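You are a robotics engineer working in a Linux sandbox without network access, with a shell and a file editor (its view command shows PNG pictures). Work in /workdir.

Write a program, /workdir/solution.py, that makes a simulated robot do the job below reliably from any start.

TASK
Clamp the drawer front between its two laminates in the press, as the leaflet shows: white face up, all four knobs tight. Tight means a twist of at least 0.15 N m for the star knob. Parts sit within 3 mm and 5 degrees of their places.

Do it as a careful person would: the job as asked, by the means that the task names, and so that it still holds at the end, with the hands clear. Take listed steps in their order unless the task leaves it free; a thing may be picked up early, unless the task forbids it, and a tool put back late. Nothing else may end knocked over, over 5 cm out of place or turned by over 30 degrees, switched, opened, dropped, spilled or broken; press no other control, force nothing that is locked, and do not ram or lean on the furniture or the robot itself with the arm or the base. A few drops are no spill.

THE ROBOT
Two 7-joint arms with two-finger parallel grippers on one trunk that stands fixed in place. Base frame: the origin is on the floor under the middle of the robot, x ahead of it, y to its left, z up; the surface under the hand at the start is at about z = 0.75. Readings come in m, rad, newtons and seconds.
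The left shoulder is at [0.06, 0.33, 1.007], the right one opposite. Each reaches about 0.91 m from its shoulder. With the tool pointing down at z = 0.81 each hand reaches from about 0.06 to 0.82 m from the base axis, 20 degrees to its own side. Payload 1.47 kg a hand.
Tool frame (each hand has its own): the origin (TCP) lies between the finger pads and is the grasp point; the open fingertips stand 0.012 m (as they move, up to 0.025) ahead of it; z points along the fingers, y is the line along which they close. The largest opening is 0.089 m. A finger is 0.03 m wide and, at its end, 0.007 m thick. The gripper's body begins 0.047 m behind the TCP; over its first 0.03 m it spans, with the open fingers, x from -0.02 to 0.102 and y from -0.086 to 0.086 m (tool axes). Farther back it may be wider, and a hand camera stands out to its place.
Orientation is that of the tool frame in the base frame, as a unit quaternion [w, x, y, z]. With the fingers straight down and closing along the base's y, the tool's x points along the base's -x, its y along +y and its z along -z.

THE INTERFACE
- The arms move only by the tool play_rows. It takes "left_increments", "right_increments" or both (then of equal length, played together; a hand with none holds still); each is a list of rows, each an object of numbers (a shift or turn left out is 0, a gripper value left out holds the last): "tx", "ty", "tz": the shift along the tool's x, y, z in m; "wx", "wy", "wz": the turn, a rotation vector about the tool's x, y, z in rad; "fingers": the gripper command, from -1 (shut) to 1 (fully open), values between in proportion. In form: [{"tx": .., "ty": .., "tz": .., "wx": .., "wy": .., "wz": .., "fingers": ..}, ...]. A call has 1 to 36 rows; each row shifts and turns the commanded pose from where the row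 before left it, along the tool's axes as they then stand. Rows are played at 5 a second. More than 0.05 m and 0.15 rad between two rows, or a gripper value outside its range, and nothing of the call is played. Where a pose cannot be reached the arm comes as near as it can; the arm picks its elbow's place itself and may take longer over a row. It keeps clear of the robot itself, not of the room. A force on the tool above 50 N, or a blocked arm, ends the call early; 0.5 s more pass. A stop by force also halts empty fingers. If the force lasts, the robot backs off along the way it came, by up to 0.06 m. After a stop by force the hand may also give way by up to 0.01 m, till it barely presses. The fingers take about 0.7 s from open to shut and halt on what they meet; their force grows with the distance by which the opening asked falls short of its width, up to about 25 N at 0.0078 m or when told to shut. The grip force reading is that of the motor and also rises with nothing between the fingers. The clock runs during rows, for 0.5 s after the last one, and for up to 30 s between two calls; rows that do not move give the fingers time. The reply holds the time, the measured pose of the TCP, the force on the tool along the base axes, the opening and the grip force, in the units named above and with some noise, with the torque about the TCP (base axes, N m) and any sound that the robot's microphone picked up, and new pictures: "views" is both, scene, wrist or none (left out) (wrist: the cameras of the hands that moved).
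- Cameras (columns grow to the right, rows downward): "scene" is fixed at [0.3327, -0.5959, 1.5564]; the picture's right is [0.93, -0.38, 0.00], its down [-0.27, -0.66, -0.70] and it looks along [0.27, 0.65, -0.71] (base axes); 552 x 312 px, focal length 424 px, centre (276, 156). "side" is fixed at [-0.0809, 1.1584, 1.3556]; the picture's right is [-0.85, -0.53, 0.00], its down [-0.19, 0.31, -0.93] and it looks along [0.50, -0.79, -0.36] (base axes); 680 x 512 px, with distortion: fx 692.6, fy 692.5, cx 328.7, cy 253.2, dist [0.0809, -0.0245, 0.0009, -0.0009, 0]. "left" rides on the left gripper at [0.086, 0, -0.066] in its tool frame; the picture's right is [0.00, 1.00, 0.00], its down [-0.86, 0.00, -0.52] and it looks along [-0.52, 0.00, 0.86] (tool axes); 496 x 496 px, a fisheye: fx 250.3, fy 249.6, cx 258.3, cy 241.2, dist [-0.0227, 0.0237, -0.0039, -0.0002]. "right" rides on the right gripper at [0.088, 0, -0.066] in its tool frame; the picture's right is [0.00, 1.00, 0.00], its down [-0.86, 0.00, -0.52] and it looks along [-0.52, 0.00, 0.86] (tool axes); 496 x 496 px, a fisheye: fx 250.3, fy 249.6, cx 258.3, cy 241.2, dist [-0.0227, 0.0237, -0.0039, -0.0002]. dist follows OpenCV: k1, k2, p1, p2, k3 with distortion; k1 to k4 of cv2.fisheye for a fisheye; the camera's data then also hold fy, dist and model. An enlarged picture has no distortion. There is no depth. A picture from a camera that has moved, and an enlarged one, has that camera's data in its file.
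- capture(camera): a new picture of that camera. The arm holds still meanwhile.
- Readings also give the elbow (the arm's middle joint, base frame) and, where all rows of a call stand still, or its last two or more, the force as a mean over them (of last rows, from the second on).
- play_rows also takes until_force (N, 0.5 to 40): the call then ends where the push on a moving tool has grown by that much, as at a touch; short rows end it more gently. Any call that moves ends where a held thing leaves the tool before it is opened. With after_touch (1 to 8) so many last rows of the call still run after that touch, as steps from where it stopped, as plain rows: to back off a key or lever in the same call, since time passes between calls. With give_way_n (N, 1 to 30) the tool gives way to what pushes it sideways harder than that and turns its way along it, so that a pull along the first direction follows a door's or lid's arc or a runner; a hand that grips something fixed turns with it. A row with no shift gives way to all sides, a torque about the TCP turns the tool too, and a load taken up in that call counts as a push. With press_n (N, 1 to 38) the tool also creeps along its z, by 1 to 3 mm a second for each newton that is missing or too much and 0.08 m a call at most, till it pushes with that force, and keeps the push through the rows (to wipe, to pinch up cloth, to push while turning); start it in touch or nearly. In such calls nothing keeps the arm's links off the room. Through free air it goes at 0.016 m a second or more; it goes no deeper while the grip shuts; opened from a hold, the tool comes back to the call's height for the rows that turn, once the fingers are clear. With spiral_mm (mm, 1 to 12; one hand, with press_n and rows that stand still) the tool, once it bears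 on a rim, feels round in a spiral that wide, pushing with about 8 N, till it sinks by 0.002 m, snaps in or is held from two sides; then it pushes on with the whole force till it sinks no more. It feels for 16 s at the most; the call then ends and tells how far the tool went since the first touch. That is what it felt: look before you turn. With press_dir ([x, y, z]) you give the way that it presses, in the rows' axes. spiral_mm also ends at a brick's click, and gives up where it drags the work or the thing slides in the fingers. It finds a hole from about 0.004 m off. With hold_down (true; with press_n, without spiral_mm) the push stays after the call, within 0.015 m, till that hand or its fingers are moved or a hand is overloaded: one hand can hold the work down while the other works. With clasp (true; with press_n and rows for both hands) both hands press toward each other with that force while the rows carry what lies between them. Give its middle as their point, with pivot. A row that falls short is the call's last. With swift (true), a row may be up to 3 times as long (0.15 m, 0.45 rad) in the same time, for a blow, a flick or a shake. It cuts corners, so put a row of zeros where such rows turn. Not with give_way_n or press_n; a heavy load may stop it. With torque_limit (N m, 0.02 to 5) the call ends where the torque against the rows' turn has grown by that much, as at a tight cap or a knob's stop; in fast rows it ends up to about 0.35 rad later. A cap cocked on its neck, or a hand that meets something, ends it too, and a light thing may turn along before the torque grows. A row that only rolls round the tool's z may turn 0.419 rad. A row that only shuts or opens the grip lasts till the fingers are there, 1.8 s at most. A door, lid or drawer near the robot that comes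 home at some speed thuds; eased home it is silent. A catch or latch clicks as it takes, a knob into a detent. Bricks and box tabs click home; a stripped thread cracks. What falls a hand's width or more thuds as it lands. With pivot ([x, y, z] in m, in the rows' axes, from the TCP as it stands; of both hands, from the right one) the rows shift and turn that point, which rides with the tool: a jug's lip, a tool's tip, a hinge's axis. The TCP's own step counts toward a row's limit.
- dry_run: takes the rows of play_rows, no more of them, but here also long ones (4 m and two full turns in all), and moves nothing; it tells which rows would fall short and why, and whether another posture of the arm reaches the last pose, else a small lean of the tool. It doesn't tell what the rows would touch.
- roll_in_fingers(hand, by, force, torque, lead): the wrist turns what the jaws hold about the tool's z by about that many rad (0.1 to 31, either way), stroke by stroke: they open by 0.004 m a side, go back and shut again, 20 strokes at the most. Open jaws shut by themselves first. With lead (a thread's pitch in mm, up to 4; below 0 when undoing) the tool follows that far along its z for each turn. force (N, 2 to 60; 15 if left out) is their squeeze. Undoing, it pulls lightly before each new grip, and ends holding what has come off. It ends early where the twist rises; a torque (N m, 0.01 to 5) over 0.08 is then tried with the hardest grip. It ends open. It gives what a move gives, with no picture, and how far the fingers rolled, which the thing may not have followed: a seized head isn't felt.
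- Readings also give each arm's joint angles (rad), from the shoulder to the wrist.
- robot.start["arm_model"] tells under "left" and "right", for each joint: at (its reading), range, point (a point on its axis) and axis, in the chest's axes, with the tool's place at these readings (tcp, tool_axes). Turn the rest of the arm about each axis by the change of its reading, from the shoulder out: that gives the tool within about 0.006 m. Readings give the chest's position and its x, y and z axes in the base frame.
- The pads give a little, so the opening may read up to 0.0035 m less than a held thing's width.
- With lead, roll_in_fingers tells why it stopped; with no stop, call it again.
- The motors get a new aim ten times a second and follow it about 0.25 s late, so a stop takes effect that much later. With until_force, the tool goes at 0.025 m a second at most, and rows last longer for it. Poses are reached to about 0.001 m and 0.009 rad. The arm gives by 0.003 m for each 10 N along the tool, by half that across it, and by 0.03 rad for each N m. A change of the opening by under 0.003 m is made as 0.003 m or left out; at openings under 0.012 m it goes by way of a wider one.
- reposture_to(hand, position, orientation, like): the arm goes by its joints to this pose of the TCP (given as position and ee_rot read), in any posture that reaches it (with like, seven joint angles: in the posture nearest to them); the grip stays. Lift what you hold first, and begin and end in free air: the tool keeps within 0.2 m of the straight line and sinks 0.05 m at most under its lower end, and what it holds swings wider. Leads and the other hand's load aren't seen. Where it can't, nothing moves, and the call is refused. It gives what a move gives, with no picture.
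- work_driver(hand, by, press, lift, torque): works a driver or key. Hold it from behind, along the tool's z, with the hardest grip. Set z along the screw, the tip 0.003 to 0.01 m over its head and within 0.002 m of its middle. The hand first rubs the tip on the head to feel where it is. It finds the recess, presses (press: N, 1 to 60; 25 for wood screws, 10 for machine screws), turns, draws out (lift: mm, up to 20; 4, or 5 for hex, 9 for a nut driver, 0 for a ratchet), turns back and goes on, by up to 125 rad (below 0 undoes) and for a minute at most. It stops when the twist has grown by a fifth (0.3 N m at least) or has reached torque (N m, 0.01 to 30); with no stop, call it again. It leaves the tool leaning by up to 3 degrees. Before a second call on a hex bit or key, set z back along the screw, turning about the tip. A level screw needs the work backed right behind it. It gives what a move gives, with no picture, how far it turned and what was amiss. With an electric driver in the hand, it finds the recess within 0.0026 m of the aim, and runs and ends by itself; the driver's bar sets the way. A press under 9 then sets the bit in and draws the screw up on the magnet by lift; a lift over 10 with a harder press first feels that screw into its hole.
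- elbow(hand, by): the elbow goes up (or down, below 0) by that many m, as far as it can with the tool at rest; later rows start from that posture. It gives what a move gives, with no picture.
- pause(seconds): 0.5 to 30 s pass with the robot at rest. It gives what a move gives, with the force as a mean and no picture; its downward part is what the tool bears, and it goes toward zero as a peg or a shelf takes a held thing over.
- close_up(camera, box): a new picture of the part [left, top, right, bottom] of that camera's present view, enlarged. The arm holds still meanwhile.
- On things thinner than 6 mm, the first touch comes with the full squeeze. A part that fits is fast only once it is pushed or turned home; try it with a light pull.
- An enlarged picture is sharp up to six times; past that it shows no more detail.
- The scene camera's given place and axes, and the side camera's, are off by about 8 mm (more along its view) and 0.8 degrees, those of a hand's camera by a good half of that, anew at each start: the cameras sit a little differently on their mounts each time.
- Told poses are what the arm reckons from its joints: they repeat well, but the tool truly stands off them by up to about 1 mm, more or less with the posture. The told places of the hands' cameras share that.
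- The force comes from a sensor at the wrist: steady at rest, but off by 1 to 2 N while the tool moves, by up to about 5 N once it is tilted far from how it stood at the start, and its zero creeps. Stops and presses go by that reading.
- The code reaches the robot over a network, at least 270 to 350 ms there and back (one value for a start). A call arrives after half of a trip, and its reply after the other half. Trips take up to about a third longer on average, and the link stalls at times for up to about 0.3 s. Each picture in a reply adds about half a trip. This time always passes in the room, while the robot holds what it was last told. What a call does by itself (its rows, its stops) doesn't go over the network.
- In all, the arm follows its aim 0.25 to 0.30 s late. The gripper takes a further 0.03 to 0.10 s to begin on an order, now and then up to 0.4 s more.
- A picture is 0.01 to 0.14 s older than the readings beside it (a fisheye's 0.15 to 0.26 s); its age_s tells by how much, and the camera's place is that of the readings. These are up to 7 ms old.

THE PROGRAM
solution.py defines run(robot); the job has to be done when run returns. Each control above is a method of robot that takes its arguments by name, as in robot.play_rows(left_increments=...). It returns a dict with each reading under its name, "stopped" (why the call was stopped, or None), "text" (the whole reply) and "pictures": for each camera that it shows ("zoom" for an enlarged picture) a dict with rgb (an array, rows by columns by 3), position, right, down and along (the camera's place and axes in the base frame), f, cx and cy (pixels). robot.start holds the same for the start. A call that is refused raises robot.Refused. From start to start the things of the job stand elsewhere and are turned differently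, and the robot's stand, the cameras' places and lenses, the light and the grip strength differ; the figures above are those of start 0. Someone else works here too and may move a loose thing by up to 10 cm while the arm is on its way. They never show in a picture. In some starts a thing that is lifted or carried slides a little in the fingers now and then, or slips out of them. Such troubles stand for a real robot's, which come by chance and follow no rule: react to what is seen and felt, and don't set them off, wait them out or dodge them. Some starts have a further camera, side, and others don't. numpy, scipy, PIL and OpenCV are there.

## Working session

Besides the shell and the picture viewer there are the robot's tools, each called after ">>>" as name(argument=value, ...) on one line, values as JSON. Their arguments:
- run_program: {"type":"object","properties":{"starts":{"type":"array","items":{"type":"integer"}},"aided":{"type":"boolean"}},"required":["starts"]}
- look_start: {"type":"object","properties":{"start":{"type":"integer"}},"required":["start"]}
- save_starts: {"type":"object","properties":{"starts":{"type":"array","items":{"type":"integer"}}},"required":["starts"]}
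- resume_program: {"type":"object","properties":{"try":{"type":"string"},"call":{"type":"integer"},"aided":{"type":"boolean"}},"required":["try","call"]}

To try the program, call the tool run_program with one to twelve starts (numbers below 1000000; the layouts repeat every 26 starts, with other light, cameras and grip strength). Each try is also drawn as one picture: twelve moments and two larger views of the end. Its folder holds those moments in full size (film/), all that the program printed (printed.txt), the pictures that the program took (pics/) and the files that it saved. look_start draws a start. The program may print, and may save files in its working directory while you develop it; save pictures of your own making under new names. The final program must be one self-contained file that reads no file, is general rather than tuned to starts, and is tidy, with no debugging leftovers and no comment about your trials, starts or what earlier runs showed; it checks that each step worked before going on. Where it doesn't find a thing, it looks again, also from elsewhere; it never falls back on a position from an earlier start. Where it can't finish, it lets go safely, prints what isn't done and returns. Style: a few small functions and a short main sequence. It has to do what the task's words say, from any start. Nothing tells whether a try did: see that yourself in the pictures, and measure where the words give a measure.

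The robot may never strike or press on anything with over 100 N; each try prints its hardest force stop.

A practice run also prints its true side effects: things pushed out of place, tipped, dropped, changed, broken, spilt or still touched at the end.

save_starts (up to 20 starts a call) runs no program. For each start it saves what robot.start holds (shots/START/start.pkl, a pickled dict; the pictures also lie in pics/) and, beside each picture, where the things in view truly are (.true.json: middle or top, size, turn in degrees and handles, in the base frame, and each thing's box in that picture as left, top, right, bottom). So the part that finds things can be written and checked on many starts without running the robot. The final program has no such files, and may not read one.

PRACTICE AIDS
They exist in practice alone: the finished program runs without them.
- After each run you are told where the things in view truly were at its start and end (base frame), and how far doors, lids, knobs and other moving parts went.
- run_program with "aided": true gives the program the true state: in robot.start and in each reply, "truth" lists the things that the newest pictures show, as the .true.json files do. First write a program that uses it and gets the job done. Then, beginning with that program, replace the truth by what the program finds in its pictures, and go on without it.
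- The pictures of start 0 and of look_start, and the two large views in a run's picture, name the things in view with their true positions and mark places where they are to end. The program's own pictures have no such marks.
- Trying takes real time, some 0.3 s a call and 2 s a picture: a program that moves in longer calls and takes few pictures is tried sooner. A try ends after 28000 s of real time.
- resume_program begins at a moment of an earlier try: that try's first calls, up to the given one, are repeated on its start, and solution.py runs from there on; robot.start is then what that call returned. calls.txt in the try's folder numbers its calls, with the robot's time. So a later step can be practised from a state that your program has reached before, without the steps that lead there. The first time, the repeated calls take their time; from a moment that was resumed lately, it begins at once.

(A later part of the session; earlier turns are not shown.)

```bash
cd /workdir && cat dev/a_vision.py
```

```text
"""Loads the laminate press as its leaflet shows and tightens the four star knobs.

Everything is located with the hand cameras, by fitting the edges of simple solid models.
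Poses are 4 x 4 matrices in the base frame; a part's origin is the middle of its underside.
"""
from dataclasses import dataclass
from itertools import product

import cv2
import numpy as np
from numpy.linalg import inv, norm
from scipy.optimize import least_squares
from scipy.spatial.transform import Rotation

TABLE, BOARD = 0.750, 0.768


# ---------------------------------------------------------------- geometry

def frame(x=0.0, y=0.0, z=0.0, yaw=0.0, pitch=0.0, roll=0.0):
    return pose_of([x, y, z], Rotation.from_euler("ZYX", [yaw, pitch, roll]))


def pose_of(position, rotation):
    pose = np.eye(4)
    pose[:3, :3], pose[:3, 3] = rotation.as_matrix(), position
    return pose


def twist(vector):
    return pose_of(vector[:3], Rotation.from_rotvec(vector[3:]))


def untwist(pose):
    return np.r_[pose[:3, 3], Rotation.from_matrix(pose[:3, :3]).as_rotvec()]


def moved(pose, points):
    return np.asarray(points) @ pose[:3, :3].T + pose[:3, 3]


def raised(pose, by):
    return frame(z=by) @ pose


def heading(vector):
    return np.arctan2(vector[1], vector[0])


def apart(a, b):
    return norm(a[:2, 3] - b[:2, 3])


def tilt_of(pose):
    """A pose's rotation without its turn about the vertical."""
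    _, pitch, roll = Rotation.from_matrix(pose[:3, :3]).as_euler("ZYX")
    return frame(pitch=pitch, roll=roll)


def behind(eye, points, boxes):
    """Which points are hidden from the eye by any of the boxes, each given by two corners."""
    a, b = (boxes - eye).transpose(1, 2, 0)[..., None] / (points - eye + 1e-12).T[:, None]
    enter, leave = np.minimum(a, b).max(0), np.maximum(a, b).min(0)
    return ((enter < leave) & (enter < 1) & (leave > 0)).any(0)


class Prism:
    """An upright solid, or a hole, with a counter-clockwise outline."""

    def __init__(self, ring, tangents, low, high, hole=False):
        self.ring, self.low, self.high, self.hole = ring, low, high, hole
        self.tangents = np.c_[tangents / norm(tangents, axis=1)[:, None], np.zeros(len(ring))]
        self.box = [np.r_[ring.min(0), low] + 5e-4, np.r_[ring.max(0), high] - 5e-4]

    def rim(self, z):
        return np.c_[self.ring, np.full(len(self.ring), z)]

    def edges(self, eye):
        """Rows of point and direction along the edges that show from the eye."""
        facing = np.cross(eye - self.rim(0), self.tangents)[:, 2] > 0
        facing &= not self.hole
        rows = [np.c_[self.rim(self.high), self.tangents][facing | (eye[2] > self.high)],
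                np.c_[self.rim(self.low), self.tangents][(facing | (eye[2] < self.low)) & (self.low < self.high)]]
        heights = np.arange(self.low + 0.0016, self.high - 0.0005, np.clip((self.high - self.low) / 9, 0.001, 0.003))
        for i in np.flatnonzero(facing != np.roll(facing, 1)):
            corner = (self.ring[i] + self.ring[i - 1]) / 2
            rows.append(np.reshape([[*corner, z, 0, 0, 1] for z in heights], (-1, 6)))
        return np.vstack(rows)


def block(length, width, low, high, at=(0, 0)):
    corners = np.array([[1, 1], [-1, 1], [-1, -1], [1, -1], [1, 1]]) * [length / 2, width / 2] + at
    sides = [np.linspace(a, b, int(np.clip(norm(b - a) / 0.003, 8, 30))) for a, b in zip(corners, corners[1:])]
    return Prism(np.vstack(sides), np.vstack([np.gradient(side, axis=0) for side in sides]), low, high)


def disc(radius, low, high, at=(0, 0), lobes=0.0, hole=False):
    angle = np.linspace(0, 2 * np.pi, 60 if radius > 0.005 else 20, endpoint=False)
    ring = (radius - lobes * np.cos(6 * angle))[:, None] * np.c_[np.sin(-angle), np.cos(angle)] + at
    return Prism(ring, np.roll(ring, -1, 0) - np.roll(ring, 1, 0), low, high, hole)


@dataclass(eq=False)
class Part:
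    name: str
    solids: list
    width: float = 0.0      # between the jaws, which close along the part's y
    tips: float = 0.0       # height of the fingertips over the part's underside
    ways: int = 2           # turns about its z that look alike
    rests: tuple = ()       # pitch and roll of the ways it may lie after a fall

    def __post_init__(self):
        self.points = np.vstack([s.rim(z) for s in self.solids for z in np.linspace(s.low, s.high, 3)])
        self.height, self.radius = self.points[:, 2].max(), norm(self.points[:, :2], axis=1).max()
        self.grain = float(np.clip(self.radius / 25, 0.0006, 0.0016))
        self.round = self.ways > 2
        self.spins = [frame(yaw=np.radians(spin)) for spin in range(0, 360, 15 if self.round else 180)]

    def boxes(self, but=None):
        return np.reshape([solid.box for solid in self.solids if solid is not but and not solid.hole], (-1, 2, 3))

    def edges(self, eye):
        """Points and directions of the edges that show from the eye, all in the part's frame."""
        rows = [(solid, solid.edges(eye)) for solid in self.solids]
        rows = np.vstack([edge[~behind(eye, edge[:, :3], self.boxes(but=solid))] for solid, edge in rows])
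        foreshortened = norm(np.cross(rows[:, 3:], eye / norm(eye)), axis=1)
        evenly = np.diff(np.cumsum(foreshortened).round(), prepend=0) > 0
        return rows[evenly, :3], rows[evenly, 3:]


@dataclass(eq=False)
class Thing:
    part: Part
    pose: np.ndarray
    score: float = 1.0

    def points(self):
        return moved(self.pose, self.part.points)

    def middle(self):
        return moved(self.pose, [0, 0, self.part.height / 2])

    def hides(self, eye, points):
        return behind(moved(inv(self.pose), eye), moved(inv(self.pose), points), self.part.boxes())

    def cuts(self, other, depth):
        """Whether the other thing reaches deeper than that into this one."""
        local, boxes = moved(inv(self.pose), other.points())[:, None], self.part.boxes()
        return ((local > boxes[:, 0] + depth) & (local < boxes[:, 1] - depth)).all(2).any()

    def holds_middle_of(self, other):
        room = np.ptp(self.part.points, axis=0) / 2 + [0.005, 0.005, 0.015 if other.part is self.part else 0.004]
        return (abs((other.middle() - self.middle()) @ self.pose[:3, :3]) < room).all()


# ---------------------------------------------------------------- the kit

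STUDS = [(-0.048, 0.045), (-0.048, -0.045), (0.048, 0.045), (0.048, -0.045)]
STUD_TOP, GUIDE_TOP = 0.110, 0.059
PRESS = Part("press", [block(0.132, 0.200, 0.022, 0.022), block(0.056, 0.172, 0.032, 0.032),
                       *[block(0.070, 0.0052, 0.059, 0.059, (0, y)) for y in (-0.0916, 0.0916)],
                       *[disc(0.004, 0.030, STUD_TOP - 0.001, at) for at in STUDS]])
LOADED_PRESS = Part("press without its bed", PRESS.solids[:1] + PRESS.solids[2:])
STUD = Part("stud", [disc(0.004, 0.097, STUD_TOP - 0.001), disc(0.003, STUD_TOP, STUD_TOP)])
RISER_PLACES = [(0.010, y) for y in (0.160, 0.246, 0.332, -0.160)]
FIXTURES = Part("bench, board, press, risers and corner stops", [
    block(2, 2, -0.1, TABLE - BOARD), block(0.49, 0.74, -0.1, 0, (0.125, 0)),
    block(0.132, 0.200, 0, 0.022), block(0.056, 0.172, 0, 0.032), *PRESS.solids[4:],
    *[block(0.070, 0.005, 0.022, GUIDE_TOP, (0, y)) for y in (-0.0916, 0.0916)],
    *[block(0.006, 0.022, 0.022, GUIDE_TOP, at) for at in product((-0.032, 0.032), (-0.081, 0.081))],
    *[block(0.012, 0.034, 0, 0.010, (x + side, y)) for x, y in RISER_PLACES for side in (-0.055, 0.055)],
    *[block(0.032, 0.032, 0, 0.010, at) for at in product((-0.061, 0.061), (-0.095, 0.095))]])

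PROPPED = ((0.3, 0), (0, 0.35), (0.6, 0), (0, 0.8))
BROWN = Part("brown laminate", [block(0.170, 0.056, 0, 0.0015)], 0.056, -0.003, rests=PROPPED)
FRONT = Part("drawer front", [block(0.170, 0.056, 0, 0.015)], 0.056, 0.003, rests=PROPPED)
WHITE = Part("white laminate", [block(0.170, 0.056, 0, 0.0015)], 0.056, -0.003, rests=PROPPED)
BLOCK = Part("red block", [block(0.170, 0.056, 0, 0.018)], 0.056, 0.004, rests=PROPPED)
BAR = Part("bar", [block(0.126, 0.022, 0, 0.018), *[disc(0.0047, 0, 0.018, (x, 0), hole=True) for x in (-0.048, 0.048)]],
           0.022, 0.004, rests=((0, 1.57), (0.35, 0), (0.35, 1.57), (0, 0.7)))
SPACER = Part("spacer", [disc(0.011, 0, 0.010), disc(0.0047, 0, 0.010, hole=True)],
              0.022, 0.0015, 60, rests=((1.57, 0), (0.6, 0)))
KNOB = Part("knob", [disc(0.0168, 0.010, 0.022, lobes=0.0022), disc(0.010, 0, 0.010), disc(0.0046, 0, 0.022, hole=True)],
            0.038, 0.008, 6, rests=((3.14, 0), (0.77, 0), (1.57, 0), (2.6, 0)))

COLOURS = {BROWN: (100, 80, 66), FRONT: (194, 186, 159), WHITE: (205, 217, 226), BLOCK: (165, 103, 93)}

# Where each part goes, in the press's frame, in the leaflet's order.
STEPS = [(BROWN, frame(z=0.032, yaw=np.pi / 2)), (FRONT, frame(z=0.0335, yaw=np.pi / 2)),
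         (WHITE, frame(z=0.0485, yaw=np.pi / 2)), (BLOCK, frame(z=0.050, yaw=np.pi / 2)),
         *[(BAR, frame(y=y, z=0.068)) for y in (0.045, -0.045)],
         *[(SPACER, frame(*at, 0.086)) for at in STUDS], *[(KNOB, frame(*at, 0.102)) for at in STUDS]]

# The heights that each part lies on when nothing has disturbed it.
RISERS = BOARD + 0.010
LEVELS = {**dict.fromkeys(COLOURS, [RISERS]), **dict.fromkeys((BAR, SPACER, KNOB), [BOARD, TABLE])}

# Points on the leaflet, on the board's rim and on a fence before the tools beside the board, in the press's frame.
KEEP_OFF = [*[[0.177 + 0.5 * up, y, 0.866 * up] for up in np.linspace(0, 0.3, 21) for y in np.linspace(-0.21, 0.21, 29)],
            *product([-0.12], np.linspace(-0.37, 0.37, 150), [0]), *product(np.linspace(-0.12, 0.37, 100), [-0.37, 0.37], [0]),
            *product(np.linspace(-0.3, 0.3, 41), [0.445], np.linspace(0, 0.2, 14))]


def fingertip(opening):
    """How far the fingertips stand ahead of the TCP."""
    return np.interp(opening, [0, 0.022, 0.036, 0.055, 0.07, 0.089], [0.0245, 0.025, 0.0243, 0.022, 0.0186, 0.012])


def hand_boxes(opening):
    """Corners of boxes round the hand, in the tool frame; the last two hold the camera."""
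    tip, jaw = fingertip(opening), opening / 2
    link = np.linspace([0, jaw + 0.011, tip - 0.050], [0, 0.048 + 0.4 * opening, tip - 0.069 - 0.2 * opening], 7)
    finger = np.array([[[-0.015, jaw, tip - 0.010], [0.015, jaw + 0.008, tip]],
                       [[-0.015, jaw, -0.047], [0.015, jaw + 0.014, tip - 0.010]],
                       *[[point - [0.007, 0.005, 0.005], point + [0.007, 0.005, 0.005]] for point in link]])
    rest = [[[-0.022, -0.053, -0.080], [0.024, 0.053, -0.047]], [[-0.055, -0.058, -0.25], [0.04, 0.058, -0.08]],
            [[0.040, -0.010, -0.140], [0.075, 0.010, -0.090]], [[0.074, -0.018, -0.11], [0.114, 0.018, -0.060]]]
    return np.vstack([finger, np.sort(finger * [1, -1, 1], axis=1), rest])


# ---------------------------------------------------------------- vision

class View:
    """An enlarged picture from a hand camera, with the hand's state at that moment."""

    def __init__(self, picture, mount, tool, opening):
        axes = np.transpose([picture[key] for key in ("right", "down", "along")])
        self.told = pose_of(picture["position"], Rotation.from_matrix(axes))
        self.camera = self.told @ mount
        self.eye, self.tool, self.opening = self.camera[:3, 3], tool, opening
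        self.focal, self.centre = picture["f"], np.array([picture["cx"], picture["cy"]])
        self.image, self.blurred = np.sqrt(np.asarray(picture["rgb"], np.float32)), {}

    def pixels(self, points, camera=None):
        local = moved(inv(self.camera if camera is None else camera), points)
        return local[..., :2] / np.maximum(local[..., 2:], 1e-3) * self.focal + self.centre

    def pixel_size(self, point):
        return abs(moved(inv(self.camera), point)[2]) / self.focal

    def colours(self, points, blur=0.8):
        """Colours at a two-dimensional array of points."""
        u, blur = self.pixels(points).astype(np.float32), round(blur, 1)
        if blur not in self.blurred:
            self.blurred[blur] = cv2.GaussianBlur(self.image, (0, 0), blur)
        return cv2.remap(self.blurred[blur], u[..., 0], u[..., 1], cv2.INTER_LINEAR, borderMode=cv2.BORDER_REPLICATE)

    def shows(self, points, others=()):
        """Which points are in the picture and hidden neither by the hand nor by the other things."""
        u = self.pixels(points)
        seen = ((u > 3) & (u < np.array(self.image.shape[1::-1]) - 4)).all(1)
        eye, local = moved(inv(self.tool), self.eye), moved(inv(self.tool), points)
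        seen &= ~behind(eye, local, hand_boxes(self.opening)[:-3] + [[-0.001], [0.001]])
        for other in others:
            seen &= ~other.hides(self.eye, points)
        return seen


def edge_responses(view, centre, z, grain, half, others):
    """A level map round the centre of how well the picture shows an edge, for 12 edge directions."""
    x, y = np.mgrid[-half:half + 1, -half:half + 1] * grain
    points = np.dstack([x + centre[0], y + centre[1], np.full(x.shape, z)])
    ortho = view.colours(points, max(0.7, 0.6 * grain / view.pixel_size(points[half, half])))
    gradient = np.gradient(ortho, axis=0) + 1j * np.gradient(ortho, axis=1)
    doubled = (gradient ** 2).sum(2)
    coarse = points[::4, ::4]
    shown = view.shows(coarse.reshape(-1, 3), others).reshape(coarse.shape[:2])
    doubled *= cv2.resize(shown.astype(np.float32), x.shape) / (abs(doubled) + 0.06)
    return [cv2.GaussianBlur(-(doubled * np.exp(-2j * angle)).real.astype(np.float32), (0, 0), 0.8)
            for angle in np.arange(12) * np.pi / 12]


def matches(view, part, centre, half, turns, others):
    """For each turn of a part, a level map round the centre of how well the picture shows its edges."""
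    margin, maps = int(norm(part.points, axis=1).max() / part.grain) + 2, {}
    scores = np.zeros((len(turns), 2 * half + 1, 2 * half + 1), np.float32)
    ray = (centre - view.eye) / (centre - view.eye)[2]
    for score, turn in zip(scores, turns):
        points, directions = (moved(turn, x) for x in part.edges(moved(inv(turn), view.eye - centre)))
        bearings = np.round(heading((directions - directions[:, 2:] * ray).T) * 12 / np.pi).astype(int) % 12
        cells = np.round(points / [part.grain, part.grain, 0.002]).astype(int) + [margin, margin, 0]
        for (i, j, level), bearing in zip(cells, bearings):
            if level not in maps:
                maps[level] = edge_responses(view, centre, centre[2] + 0.002 * level, part.grain, half + margin, others)
            score += maps[level][bearing][i:i + 2 * half + 1, j:j + 2 * half + 1]
        score /= len(cells)
    return scores


def scan(views, part, centre, span, count, tilt=frame(), others=()):
    """The likeliest poses of a part with that tilt at the centre's height, up to span from it."""
    yaws = np.arange(0, 2 * np.pi / (part.ways if abs(tilt[2, 2]) > 0.999 else 1), 3 * part.grain / part.radius)
    turns, half = [frame(yaw=yaw) @ tilt for yaw in yaws], int(span / part.grain)
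    scores = sum(matches(view, part, centre, half, turns, others) for view in views) / len(views)
    best, poses = scores.max(0), []
    while len(poses) < count and best.max() > 0.15:
        i, j = np.unravel_index(best.argmax(), best.shape)
        poses.append(frame(*centre + np.array([i - half, j - half, 0]) * part.grain) @ turns[scores[:, i, j].argmax()])
        cv2.circle(best, (int(j), int(i)), 10, 0, -1)
    return poses


def edges_in(view, part, pose, others):
    """A part's edge points that the view shows, with the picture's directions along and across the edges."""
    points, along = part.edges(moved(inv(pose), view.eye))
    points, along = moved(pose, points), along @ pose[:3, :3].T
    seen = view.shows(points, others)
    seen &= seen.sum() > max(12, 0.15 * len(seen))
    rays = points[seen] - view.eye
    across = np.cross(along[seen], rays)
    along = np.cross(rays, across)
    return points[seen], *(x / (norm(x, axis=1)[:, None] + 1e-12) for x in (along, across))


def edge_offsets(view, points, directions, normals, reach):
    """How far along each normal the picture's nearest clear edge lies, and whether there is one."""
    size = view.pixel_size(points.mean(0))
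    width = max(size, 1.5e-4)
    reach = max(reach, 2 * width)
    steps = np.arange(-reach - width, reach + 1.25 * width, width / 2)
    line = points[:, None] + steps[None, :, None] * normals[:, None]
    profile = np.mean([view.colours(line + k * width * directions[:, None], 0.8 * width / size)
                       for k in (-3, -1.5, 0, 1.5, 3)], axis=0)
    slope, steps = norm(profile[:, 2:] - profile[:, :-2], axis=2), steps[1:-1]
    before, peak, after = slope[:, :-2], slope[:, 1:-1], slope[:, 2:]
    merit = np.sqrt(peak) * (peak >= before) * (peak >= after) * np.exp(-(steps[1:-1] / reach) ** 2)
    at = np.arange(len(points)), merit.argmax(1)
    fraction = (before - after)[at] / np.minimum(2 * (before - 2 * peak + after)[at], -1e-6)
    return steps[1:-1][at[1]] + fraction.clip(-1, 1) * width / 2, (merit[at] > 0) & (peak[at] > 0.22)


def agreement(view, thing, others=()):
    """How well the picture shows a thing's edges: on the whole, and along their weakest stretch. 1 is best."""
    points, along, across = edges_in(view, thing.part, thing.pose, others)
    if not len(points):
        return 0.0, 0.0
    size = view.pixel_size(points.mean(0))
    width = max(size, 2e-4)
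    grid = [points + width * (i * across + j * along) for i in range(-2, 3) for j in range(-2, 3)]
    patch = view.colours(np.array(grid), 0.8 * width / size).reshape(5, 5, -1, 3)
    a = np.average(((patch[2:, 1:-1] - patch[:-2, 1:-1]) ** 2).sum(3).mean(1), 0, [1, 2, 1])
    b = np.average(((patch[1:-1, 2:] - patch[1:-1, :-2]) ** 2).sum(3).mean(1), 0, [1, 2, 1])
    each, stretch = (a - b) / (a + b + 0.1), max(3, len(points) // 6)
    return each.mean(), np.convolve(each, np.ones(stretch) / stretch, "valid").min()


def clarity(views, thing, others):
    return np.mean([agreement(view, thing, others) for view in views])


def fit(views, part, start, slack, reach=0.003, others=()):
    """Draws a part's edges onto the pictures'. Slack is the doubt in the start along and about the base's axes."""
    shift, pose, stiffness = np.zeros(6), start, np.diag(np.array(slack) ** -2.0)
    for span in np.geomspace(reach, 0.0008, 6):
        rows = [np.zeros((0, 8))]
        for view in views:
            points, along, across = edges_in(view, part, pose, others)
            if len(points):
                offsets, found = edge_offsets(view, points, along, across, span)
                rows.append(np.c_[across, np.cross(points - pose[:3, 3], across), offsets, found / len(found)])
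        rows, step = np.vstack(rows), np.zeros(6)
        jacobian, offsets, weights = rows[:, :6], rows[:, 6], rows[:, 7] / 1e-4 ** 2
        for _ in range(6):
            weighted = jacobian.T * weights / (1 + (1.5 * (offsets - jacobian @ step) / span) ** 2) ** 2
            step = np.linalg.solve(weighted @ jacobian + stiffness, weighted @ offsets - stiffness @ shift)
        shift += step
        pose = pose_of(start[:3, 3] + shift[:3], Rotation.from_rotvec(shift[3:]) * Rotation.from_matrix(start[:3, :3]))
    return Thing(part, pose, np.mean([agreement(view, Thing(part, pose), others)[0] for view in views]))


def colour_fits(view, thing):
    """Whether the top of a slab looks more like its own kind than like the other slabs."""
    if thing.part not in COLOURS:
        return True
    top = moved(thing.pose, thing.part.points * [0.7, 0.7, 0] + [0, 0, thing.part.height])
    seen = np.median(view.colours(top[None], 2.0)[0], axis=0) ** 2 + 1

    def unlike(part):
        red, green, blue = np.log(seen / COLOURS[part])
        return norm([red - green, blue - green, 0.25 * green])

    return min(COLOURS, key=unlike) is thing.part


def detect(view, part, centre, span, count, others):
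    """Things of one part that lie flat at the centre's height, the clearest first."""
    found = []
    for start in scan([view], part, centre, span, count):
        seen = fit([view], part, start, [0.005, 0.005, 0.0004, 0.002, 0.002, 0.2], 2.5 * part.grain, others).pose
        thing = Thing(part, frame(*seen[:2, 3], centre[2], heading(seen[:, 0])))
        thing.score = clarity([view], thing, others)
        plain = view.shows(thing.points(), others).mean() > 0.5
        if thing.score > (0.4 if part.round else 0.5) and plain and colour_fits(view, thing):
            found.append(thing)
    return sorted(found, key=lambda thing: -thing.score)


def distinct(things):
    """The clearest things, without those that share a place with a clearer one."""
    kept = []
    for thing in sorted(things, key=lambda thing: -thing.score):
        if not any(thing.holds_middle_of(other) or other.holds_middle_of(thing) for other in kept):
            kept.append(thing)
    return kept


ADRIFT = [0.01, 0.01, 0.01, 0.2, 0.2, 0.2]


def guesses(view, part, tilt, centre, span, others):
    """The likeliest poses, at any height and near that tilt, that one view suggests for a part."""
    levels = BOARD - moved(tilt, part.points)[:, 2].min() + np.arange(-0.018, 0.1, 0.018 if part.round else 0.009)
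    found = [fit([view], part, start, ADRIFT, 3 * part.grain, others) for z in levels
             for start in scan([view], part, np.r_[centre[:2], z], span, 8 if part.round else 2, tilt)]
    return distinct([thing for thing in found if thing.score > 0.45 and plausible(thing, view, others, 0.01)])[:8]


def plausible(thing, view, others, depth=0.003):
    return colour_fits(view, thing) and not any(other.cuts(thing, depth) for other in others)


def triangulate(views, guess, eye, others):
    """Slides a guess along its line of sight to where the views agree, and fits it to them all."""
    ray = (guess.middle() - eye) / norm(guess.middle() - eye)
    slid = [Thing(guess.part, frame(*step * ray) @ guess.pose) for step in np.arange(-0.036, 0.037, 0.002)]
    start = max(slid, key=lambda thing: sum(agreement(view, thing, others)[0] for view in views if view.eye is not eye))
    return fit(views, guess.part, start.pose, ADRIFT, 3 * guess.part.grain, others)


def grounded(views, part, tilt, centre, span, others):
    """The poses with that tilt on the table or the board that all the views together suggest."""
    lowest = moved(tilt, part.points)[:, 2].min()
    starts = [start for z in (TABLE, BOARD) for start in scan(views, part, np.r_[centre[:2], z - lowest], span, 50, tilt, others)]
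    starts = [start for start in starts if plausible(Thing(part, start), views[0], others)]
    return [fit(views, part, start, [0.003, 0.003, 0.0005, 0.05, 0.05, 0.2], 3 * part.grain, others) for start in starts]


def locate(views, part, centre, span, others):
    """Things of one part in any pose round the centre, the clearest first."""
    found = []
    for pitch, roll in [(0, 0), *part.rests]:
        search = part, frame(pitch=pitch, roll=roll), centre, span, others
        found += [triangulate(views, guess, view.eye, others) for view in views for guess in guesses(view, *search)]
        found += grounded(views, *search) if part.round else []
    for thing in found:
        thing.score = clarity(views, thing, others)
    return distinct([thing for thing in found if thing.score > 0.25 and plausible(thing, views[0], others)])


def spot_press(view, centre, span):
    """The press as a camera sees it whose seat on the hand is not yet known, or None."""
    fits = [fit([view], PRESS, start, [0.01, 0.01, 0.01, 0.01, 0.01, 0.05], 0.005)
            for z in (-0.006, 0.0, 0.006) for start in scan([view], PRESS, np.r_[centre[:2], BOARD + z], span, 1)]
    best = max(fits, key=lambda thing: thing.score, default=None)
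    if best is None or best.score < 0.5:
        return None
    return best.pose if best.pose[0, 0] > 0 else best.pose @ frame(yaw=np.pi)


def calibrate(sightings):
    """The camera's true seat and the press's pose, from (view, press as seen) at several turns of the hand."""
    points = PRESS.points[::7]

    def misses(x):
        press = moved(frame(x[6], x[7], BOARD, x[8]), points)
        rows = [(view.pixels(press, view.told @ twist(x[:6])) - view.pixels(moved(seen, points))).ravel()
                for view, seen in sightings]
        return np.concatenate(rows + [x[:6] / [0.003, 0.003, 0.003, 0.005, 0.005, 0.005]])

    first = sightings[0][1]
    x = least_squares(misses, np.r_[np.zeros(6), first[:2, 3], heading(first[:, 0])], x_scale=1e-3, loss="soft_l1").x
    return twist(x[:6]), frame(x[6], x[7], BOARD, x[8]), np.mean(abs(misses(x)))
```

```bash
cd /workdir && cat dev/b_arm.py
```

```text
# ---------------------------------------------------------------- arms

CRUISE = 0.945      # height of the TCP at which a held part clears the loaded press
STILL = {"tx": 0.0}


class Setback(Exception):
    """A step went wrong and may be tried again."""


class Unfinished(Exception):
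    """The job can't go on."""


def level_unit(angle):
    return np.array([np.cos(angle), np.sin(angle)])


def fingers(opening):
    return {"fingers": float(np.clip(opening / 0.0445 - 1, -1, 1))}


def tool_at(x, y, z, yaw, lean=0.0):
    """Fingers down, the camera on the side that yaw points to, the fingers leaning that way."""
    return frame(x, y, z, yaw, -lean, np.pi)


def backed(tool, by):
    """A pose that far above the tool's, on the line along which the jaws slide off what they hold."""
    way = [0, 0, 1] - tool[2, 1] * tool[:3, 1]
    return frame(*by * way / norm(way)) @ tool


class Arm:
    def __init__(self, robot, side):
        self.robot, self.side, self.sign = robot, side, 1 if side == "left" else -1
        self.shoulder = robot.start["chest position"] + np.array([0.06, 0.33 * self.sign, 0])
        self.lens = robot.start["pictures"][side]
        self.note(robot.start)
        self.seat = inv(self.tool) @ View(self.lens, np.eye(4), self.tool, self.opening).told
        self.mount, self.parked = np.eye(4), False
        self.load = None    # what the jaws are at, in the tool's frame

    def note(self, reply):
        """Keeps a reply's readings, and tells whether its call ran to the end."""
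        w, x, y, z = reply[self.side + "_ee_rot"]
        self.tool = pose_of(reply[self.side + "_position"], Rotation.from_quat([x, y, z, w]))
        self.opening, self.reply = reply[self.side + "_width"], reply
        return not reply["stopped"]

    def swing(self, tool):
        """The wrist's turn: 0 with the camera away from the shoulder, its ends near half a turn."""
        return (heading(tool[:, 0]) - heading(tool[:3, 3] - self.shoulder) + np.pi) % (2 * np.pi) - np.pi

    def spare(self, tool):
        """How much farther the arm could stretch at this pose."""
        along = tool[:3, 2]
        flange = tool[:3, 3] - 0.2465 * along - self.shoulder
        out = flange - (flange @ along) * along
        return 0.640 - norm(flange - 0.076 * out / norm(out))

    def play(self, rows, **options):
        self.parked = False
        return all(self.note(self.robot.play_rows(**{self.side + "_increments": rows[i:i + 36]}, **options))
                   for i in range(0, len(rows), 36))

    def rows_through(self, goals, step):
        """Rows along straight lines through the goals, with the wrist turning the way that it can."""
        def numbers(tool):
            _, pitch, roll = Rotation.from_matrix(tool[:3, :3] * [1, -1, -1]).as_euler("ZYX")
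            return np.r_[tool[:3, 3], heading(tool[:3, 3] - self.shoulder) + self.swing(tool), pitch, roll + np.pi]

        stops, poses = [numbers(tool) for tool in (self.tool, *goals)], [self.tool]
        for a, b in zip(stops, stops[1:]):
            count = int(max(norm((b - a)[:3]) / step, abs(b - a)[3:].sum() / 0.14)) + 1
            poses += [frame(*x) for x in np.linspace(a, b, count + 1)[1:]]
        return [dict(zip(("tx", "ty", "tz", "wx", "wy", "wz"), untwist(inv(a) @ b).tolist()))
                for a, b in zip(poses, poses[1:])]

    def move(self, *goals):
        for way in (goals, goals[-1:]):
            if not self.play(self.rows_through(way, 0.045) + [STILL] * 2):
                raise Setback(f"the {self.side} arm was stopped: {self.reply['stopped']}")
            if norm((goals[-1] - self.tool)[:3, 3]) < 0.012:
                return

    def travel(self, goal, opening=None):
        """Up to cruising height, across, and down to the goal."""
        turn, lift, _, _, forearm, bend, _ = self.reply[self.side + "_joint angles"]
        folded = (lift < 0.05 or abs(turn) > 1.7) and norm((goal[:3, 3] - self.shoulder)[:2]) > 0.48
        if folded or abs(forearm) > 1.8 or bend < -0.1:
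            self.unfold(heading(goal[:3, 3] - self.shoulder), self.swing(goal))
        first, last = (raised(tool, max(0.0, CRUISE - tool[2, 3])) for tool in (self.tool, goal))
        righted = [frame(*first[:3, 3], heading(first[:, 0])) @ tilt_of(goal)] if self.load else []
        self.move(first, *righted, last, goal)
        if opening is not None and abs(opening - self.opening) > 0.002:
            self.jaws(opening)

    def settle(self, goal):
        """Comes down on a nearby goal as exactly as the joints allow."""
        self.move(raised(goal, 0.008), goal)
        for _ in range(2):
            if apart(self.tool, goal) > 5e-4:
                self.move(goal)
        if norm(untwist(inv(goal) @ self.tool) * [1, 1, 1, 0.06, 0.06, 0.06]) > 0.004:
            raise Setback(f"the {self.side} arm fell short")

    def lower(self, goal, force=5):
        """Goes gently toward the goal until it touches something. Returns how far above the goal it is."""
        self.play(self.rows_through([goal], 0.003), until_force=force)
        return self.tool[2, 3] - goal[2, 3]

    def feel_in(self):
        """Feels round for the way on, where a hole has come down beside its stud."""
        self.play([STILL] * 5, press_n=8, spiral_mm=4, press_dir=(-self.tool[2, :3]).tolist())

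    def jaws(self, opening):
        self.play([fingers(opening)])

    def width(self):
        return width_of(self.load.part, inv(self.load.pose))

    def holds(self):
        return abs(self.opening - self.width()) < 0.0045

    def let_go(self):
        self.jaws(self.width() + 0.011)
        self.load = None
        self.move(backed(self.tool, 0.055))

    def park(self):
        if not self.parked:
            self.travel(tool_at(0.38, 0.50 * self.sign, 1.04, 0.3 * self.sign))
            self.parked = True

    def unfold(self, out, swing=0.0):
        """Brings the elbow up and ahead, high over the bench: a folded arm would wind up on reaching out."""
        self.move(raised(self.tool, max(0.0, 1.01 - self.tool[2, 3])))
        tool = tool_at(*self.shoulder[:2] + 0.51 * level_unit(out), 1.03, out + np.clip(swing, -2.5, 2.5))
        x, y, z, w = Rotation.from_matrix(tool[:3, :3]).as_quat().tolist()
        try:
            reply = self.robot.reposture_to(hand=self.side, position=tool[:3, 3].tolist(), orientation=[w, x, y, z],
                                            like=[0.0, 0.3, 0.0, 1.8, 0.0, 1.2, float(swing * self.sign)])
        except self.robot.Refused:
            return
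        if not self.note(reply):
            raise Setback(f"the {self.side} arm was stopped: {reply['stopped']}")

    def overlook(self, point, height, swing=0.0, aside=0.0):
        """Brings the camera to that height over the point, or aside of it, as nearly as the arm reaches."""
        out = heading(point - self.shoulder)
        lean = 0.0 if aside else 0.25 * max(np.cos(swing), 0.2)
        for back in np.arange(0, 0.4, 0.02):
            eye = point[:2] + aside * level_unit(out + swing) - back * level_unit(out)
            tool = tool_at(*eye, BOARD + height, out + swing, lean) @ frame(*-self.seat[:3, 3])
            tool = tool @ frame(yaw=self.swing(tool) - np.clip(self.swing(tool), -2.8, 2.8))
            if self.spare(tool) > 0.01:
                break
        self.travel(tool, 0.089)

    def look(self, points, margin):
        """A view that just takes in the points, with a margin in metres round them."""
        local = moved(inv(self.tool @ self.seat @ self.mount), points)
        rays, pad = local[:, :2] / np.maximum(local[:, 2:], 0.02), margin / np.median(norm(local, axis=1))
        (left, top), (right, bottom) = (rays.min(0) - pad).clip(-1.6, 0.9), (rays.max(0) + pad).clip(-0.9, 1.6)
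        x, y = (left + right) / 2, (top + bottom) / 2
        sides = np.array([[left, y], [x, top], [right, y], [x, bottom]])
        off = norm(sides, axis=1)[:, None] + 1e-9
        pixels = sides * np.arctan(off) / off * self.lens["f"] + [self.lens["cx"], self.lens["cy"]]
        box = pixels[range(4), [0, 1, 0, 1]].clip(0, self.lens["rgb"].shape[0])
        picture = self.robot.close_up(camera=self.side, box=box.round().tolist())["pictures"]["zoom"]
        return View(picture, self.mount, self.tool, self.opening)

    def look_round(self, point, span):
        return self.look(point + span * np.array([[1, 0, 0], [-1, 0, 0], [0, 1, 0], [0, -1, 0]]), 0.0)


# ---------------------------------------------------------------- grasps

GAP = 0.013     # the jaws open this much wider than the part

# The fingers' lean, and where along the fingertips' edge the part's middle lies.
STYLES = [(0, 0), (0, -0.007), (0, 0.007), (0.2, -0.008), (0.38, -0.009), (0.55, -0.009)]


def grasp_of(part, lean=0.0, offset=0.0):
    """The tool's pose in the frame of an upright part that it holds."""
    return tool_at(0, 0, part.tips + (0.015 + offset) * np.sin(lean), 0, lean) @ frame(-offset, 0, -fingertip(part.width))


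def width_of(part, grasp):
    return part.height if abs(grasp[2, 1]) > 0.7 else part.width


def odd_grasps(thing):
    """Grasps anywhere along a thing's middle line, for one that lies askew or hemmed in."""
    part, axes, up = thing.part, thing.pose[:3, :3].T, np.array([0, 0, 1])
    if part.round:
        lines = [frame(yaw=heading(axes[2]), pitch=np.arccos(axes[2, 2].clip(-1, 1))) @ spin for spin in part.spins]
        lines, shifts = [line[:3, 1] for line in lines if abs(line[2, 1]) < 0.05], (-0.011, 0, 0.011)
    else:
        line = min(axes[1:], key=lambda axis: abs(axis[2]))
        lines, shifts = (line, -line), np.linspace(-1, 1, 9) * (part.points[:, 0].max() - 0.017)
    depths = [depth for depth in (0.0, 0.004, 0.008) if depth + part.height / 2 > 0.004]
    for line, shift, depth, lean in product(lines, shifts, depths, (0, -0.3, 0.3, -0.55, 0.6)):
        ahead = np.cross(up, line) / norm(np.cross(up, line))
        tool = pose_of(thing.middle(), Rotation.from_matrix(np.c_[ahead, line, np.cross(ahead, line)])) @ frame(pitch=lean)
        tool = tool @ frame(x=shift) if part.round else frame(*shift * axes[0]) @ tool
        grasp = inv(thing.pose) @ tool
        yield grasp @ frame(z=depth - fingertip(width_of(part, grasp)))


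def hand_corners(tool, opening):
    boxes = hand_boxes(opening)
    return moved(tool, np.vstack([boxes[:, corner, [0, 1, 2]] for corner in product((0, 1), repeat=3)]))


class Surroundings:
    """The things and points that a hand must keep off."""

    def __init__(self, things, points):
        self.things, self.points = things, np.vstack([points] + [thing.points()[::2] for thing in things])

    def room(self, tool, opening):
        """The least distance between the hand and what stands higher than its fingertips."""
        lowest = moved(tool, list(product((-0.015, 0.015), (-opening / 2, opening / 2), [fingertip(opening)])))[:, 2].min()
        near = self.points[(self.points[:, 2] > lowest - 5e-4) & (norm(self.points - tool[:3, 3], axis=1) < 0.24)]
        local, boxes = moved(inv(tool), near)[:, None], hand_boxes(opening)
        return norm(np.maximum(0, np.maximum(boxes[:, 0] - local, local - boxes[:, 1])), axis=2).min(initial=0.1)

    def merit(self, arm, tool, opening):
        """How well a pose suits the arm and the surroundings; below 0 it won't do."""
        spare = min(arm.spare(tool), arm.spare(raised(tool, CRUISE - tool[2, 3])))
        swing, lean = abs(arm.swing(tool)), np.arccos(min(1.0, -tool[2, 2]))
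        if spare < 0 or lean > 0.95 or swing > (2.92 if lean < 0.1 else 1.9):
            return -1.0
        corners, sky = hand_corners(tool, opening), tool[:3, 3] + [0, 0, 50]
        clear = self.room(tool, opening)
        if clear < 0.0012 or any(thing.hides(sky, corners).any() for thing in self.things):
            return -1.0
        return 1.5 + 200 * min(clear, 0.005) + 60 * min(clear, 0.012) + 15 * min(spare, 0.02) - 1.2 * lean - 0.03 * swing ** 2

    def best_spin(self, arm, thing, grasp):
        """The best of a thing's like-looking turns for a grasp of it, as (merit, turn)."""
        opening = width_of(thing.part, grasp) + GAP
        return max(((self.merit(arm, thing.pose @ spin @ grasp, opening), spin) for spin in thing.part.spins),
                   key=lambda option: option[0])
```

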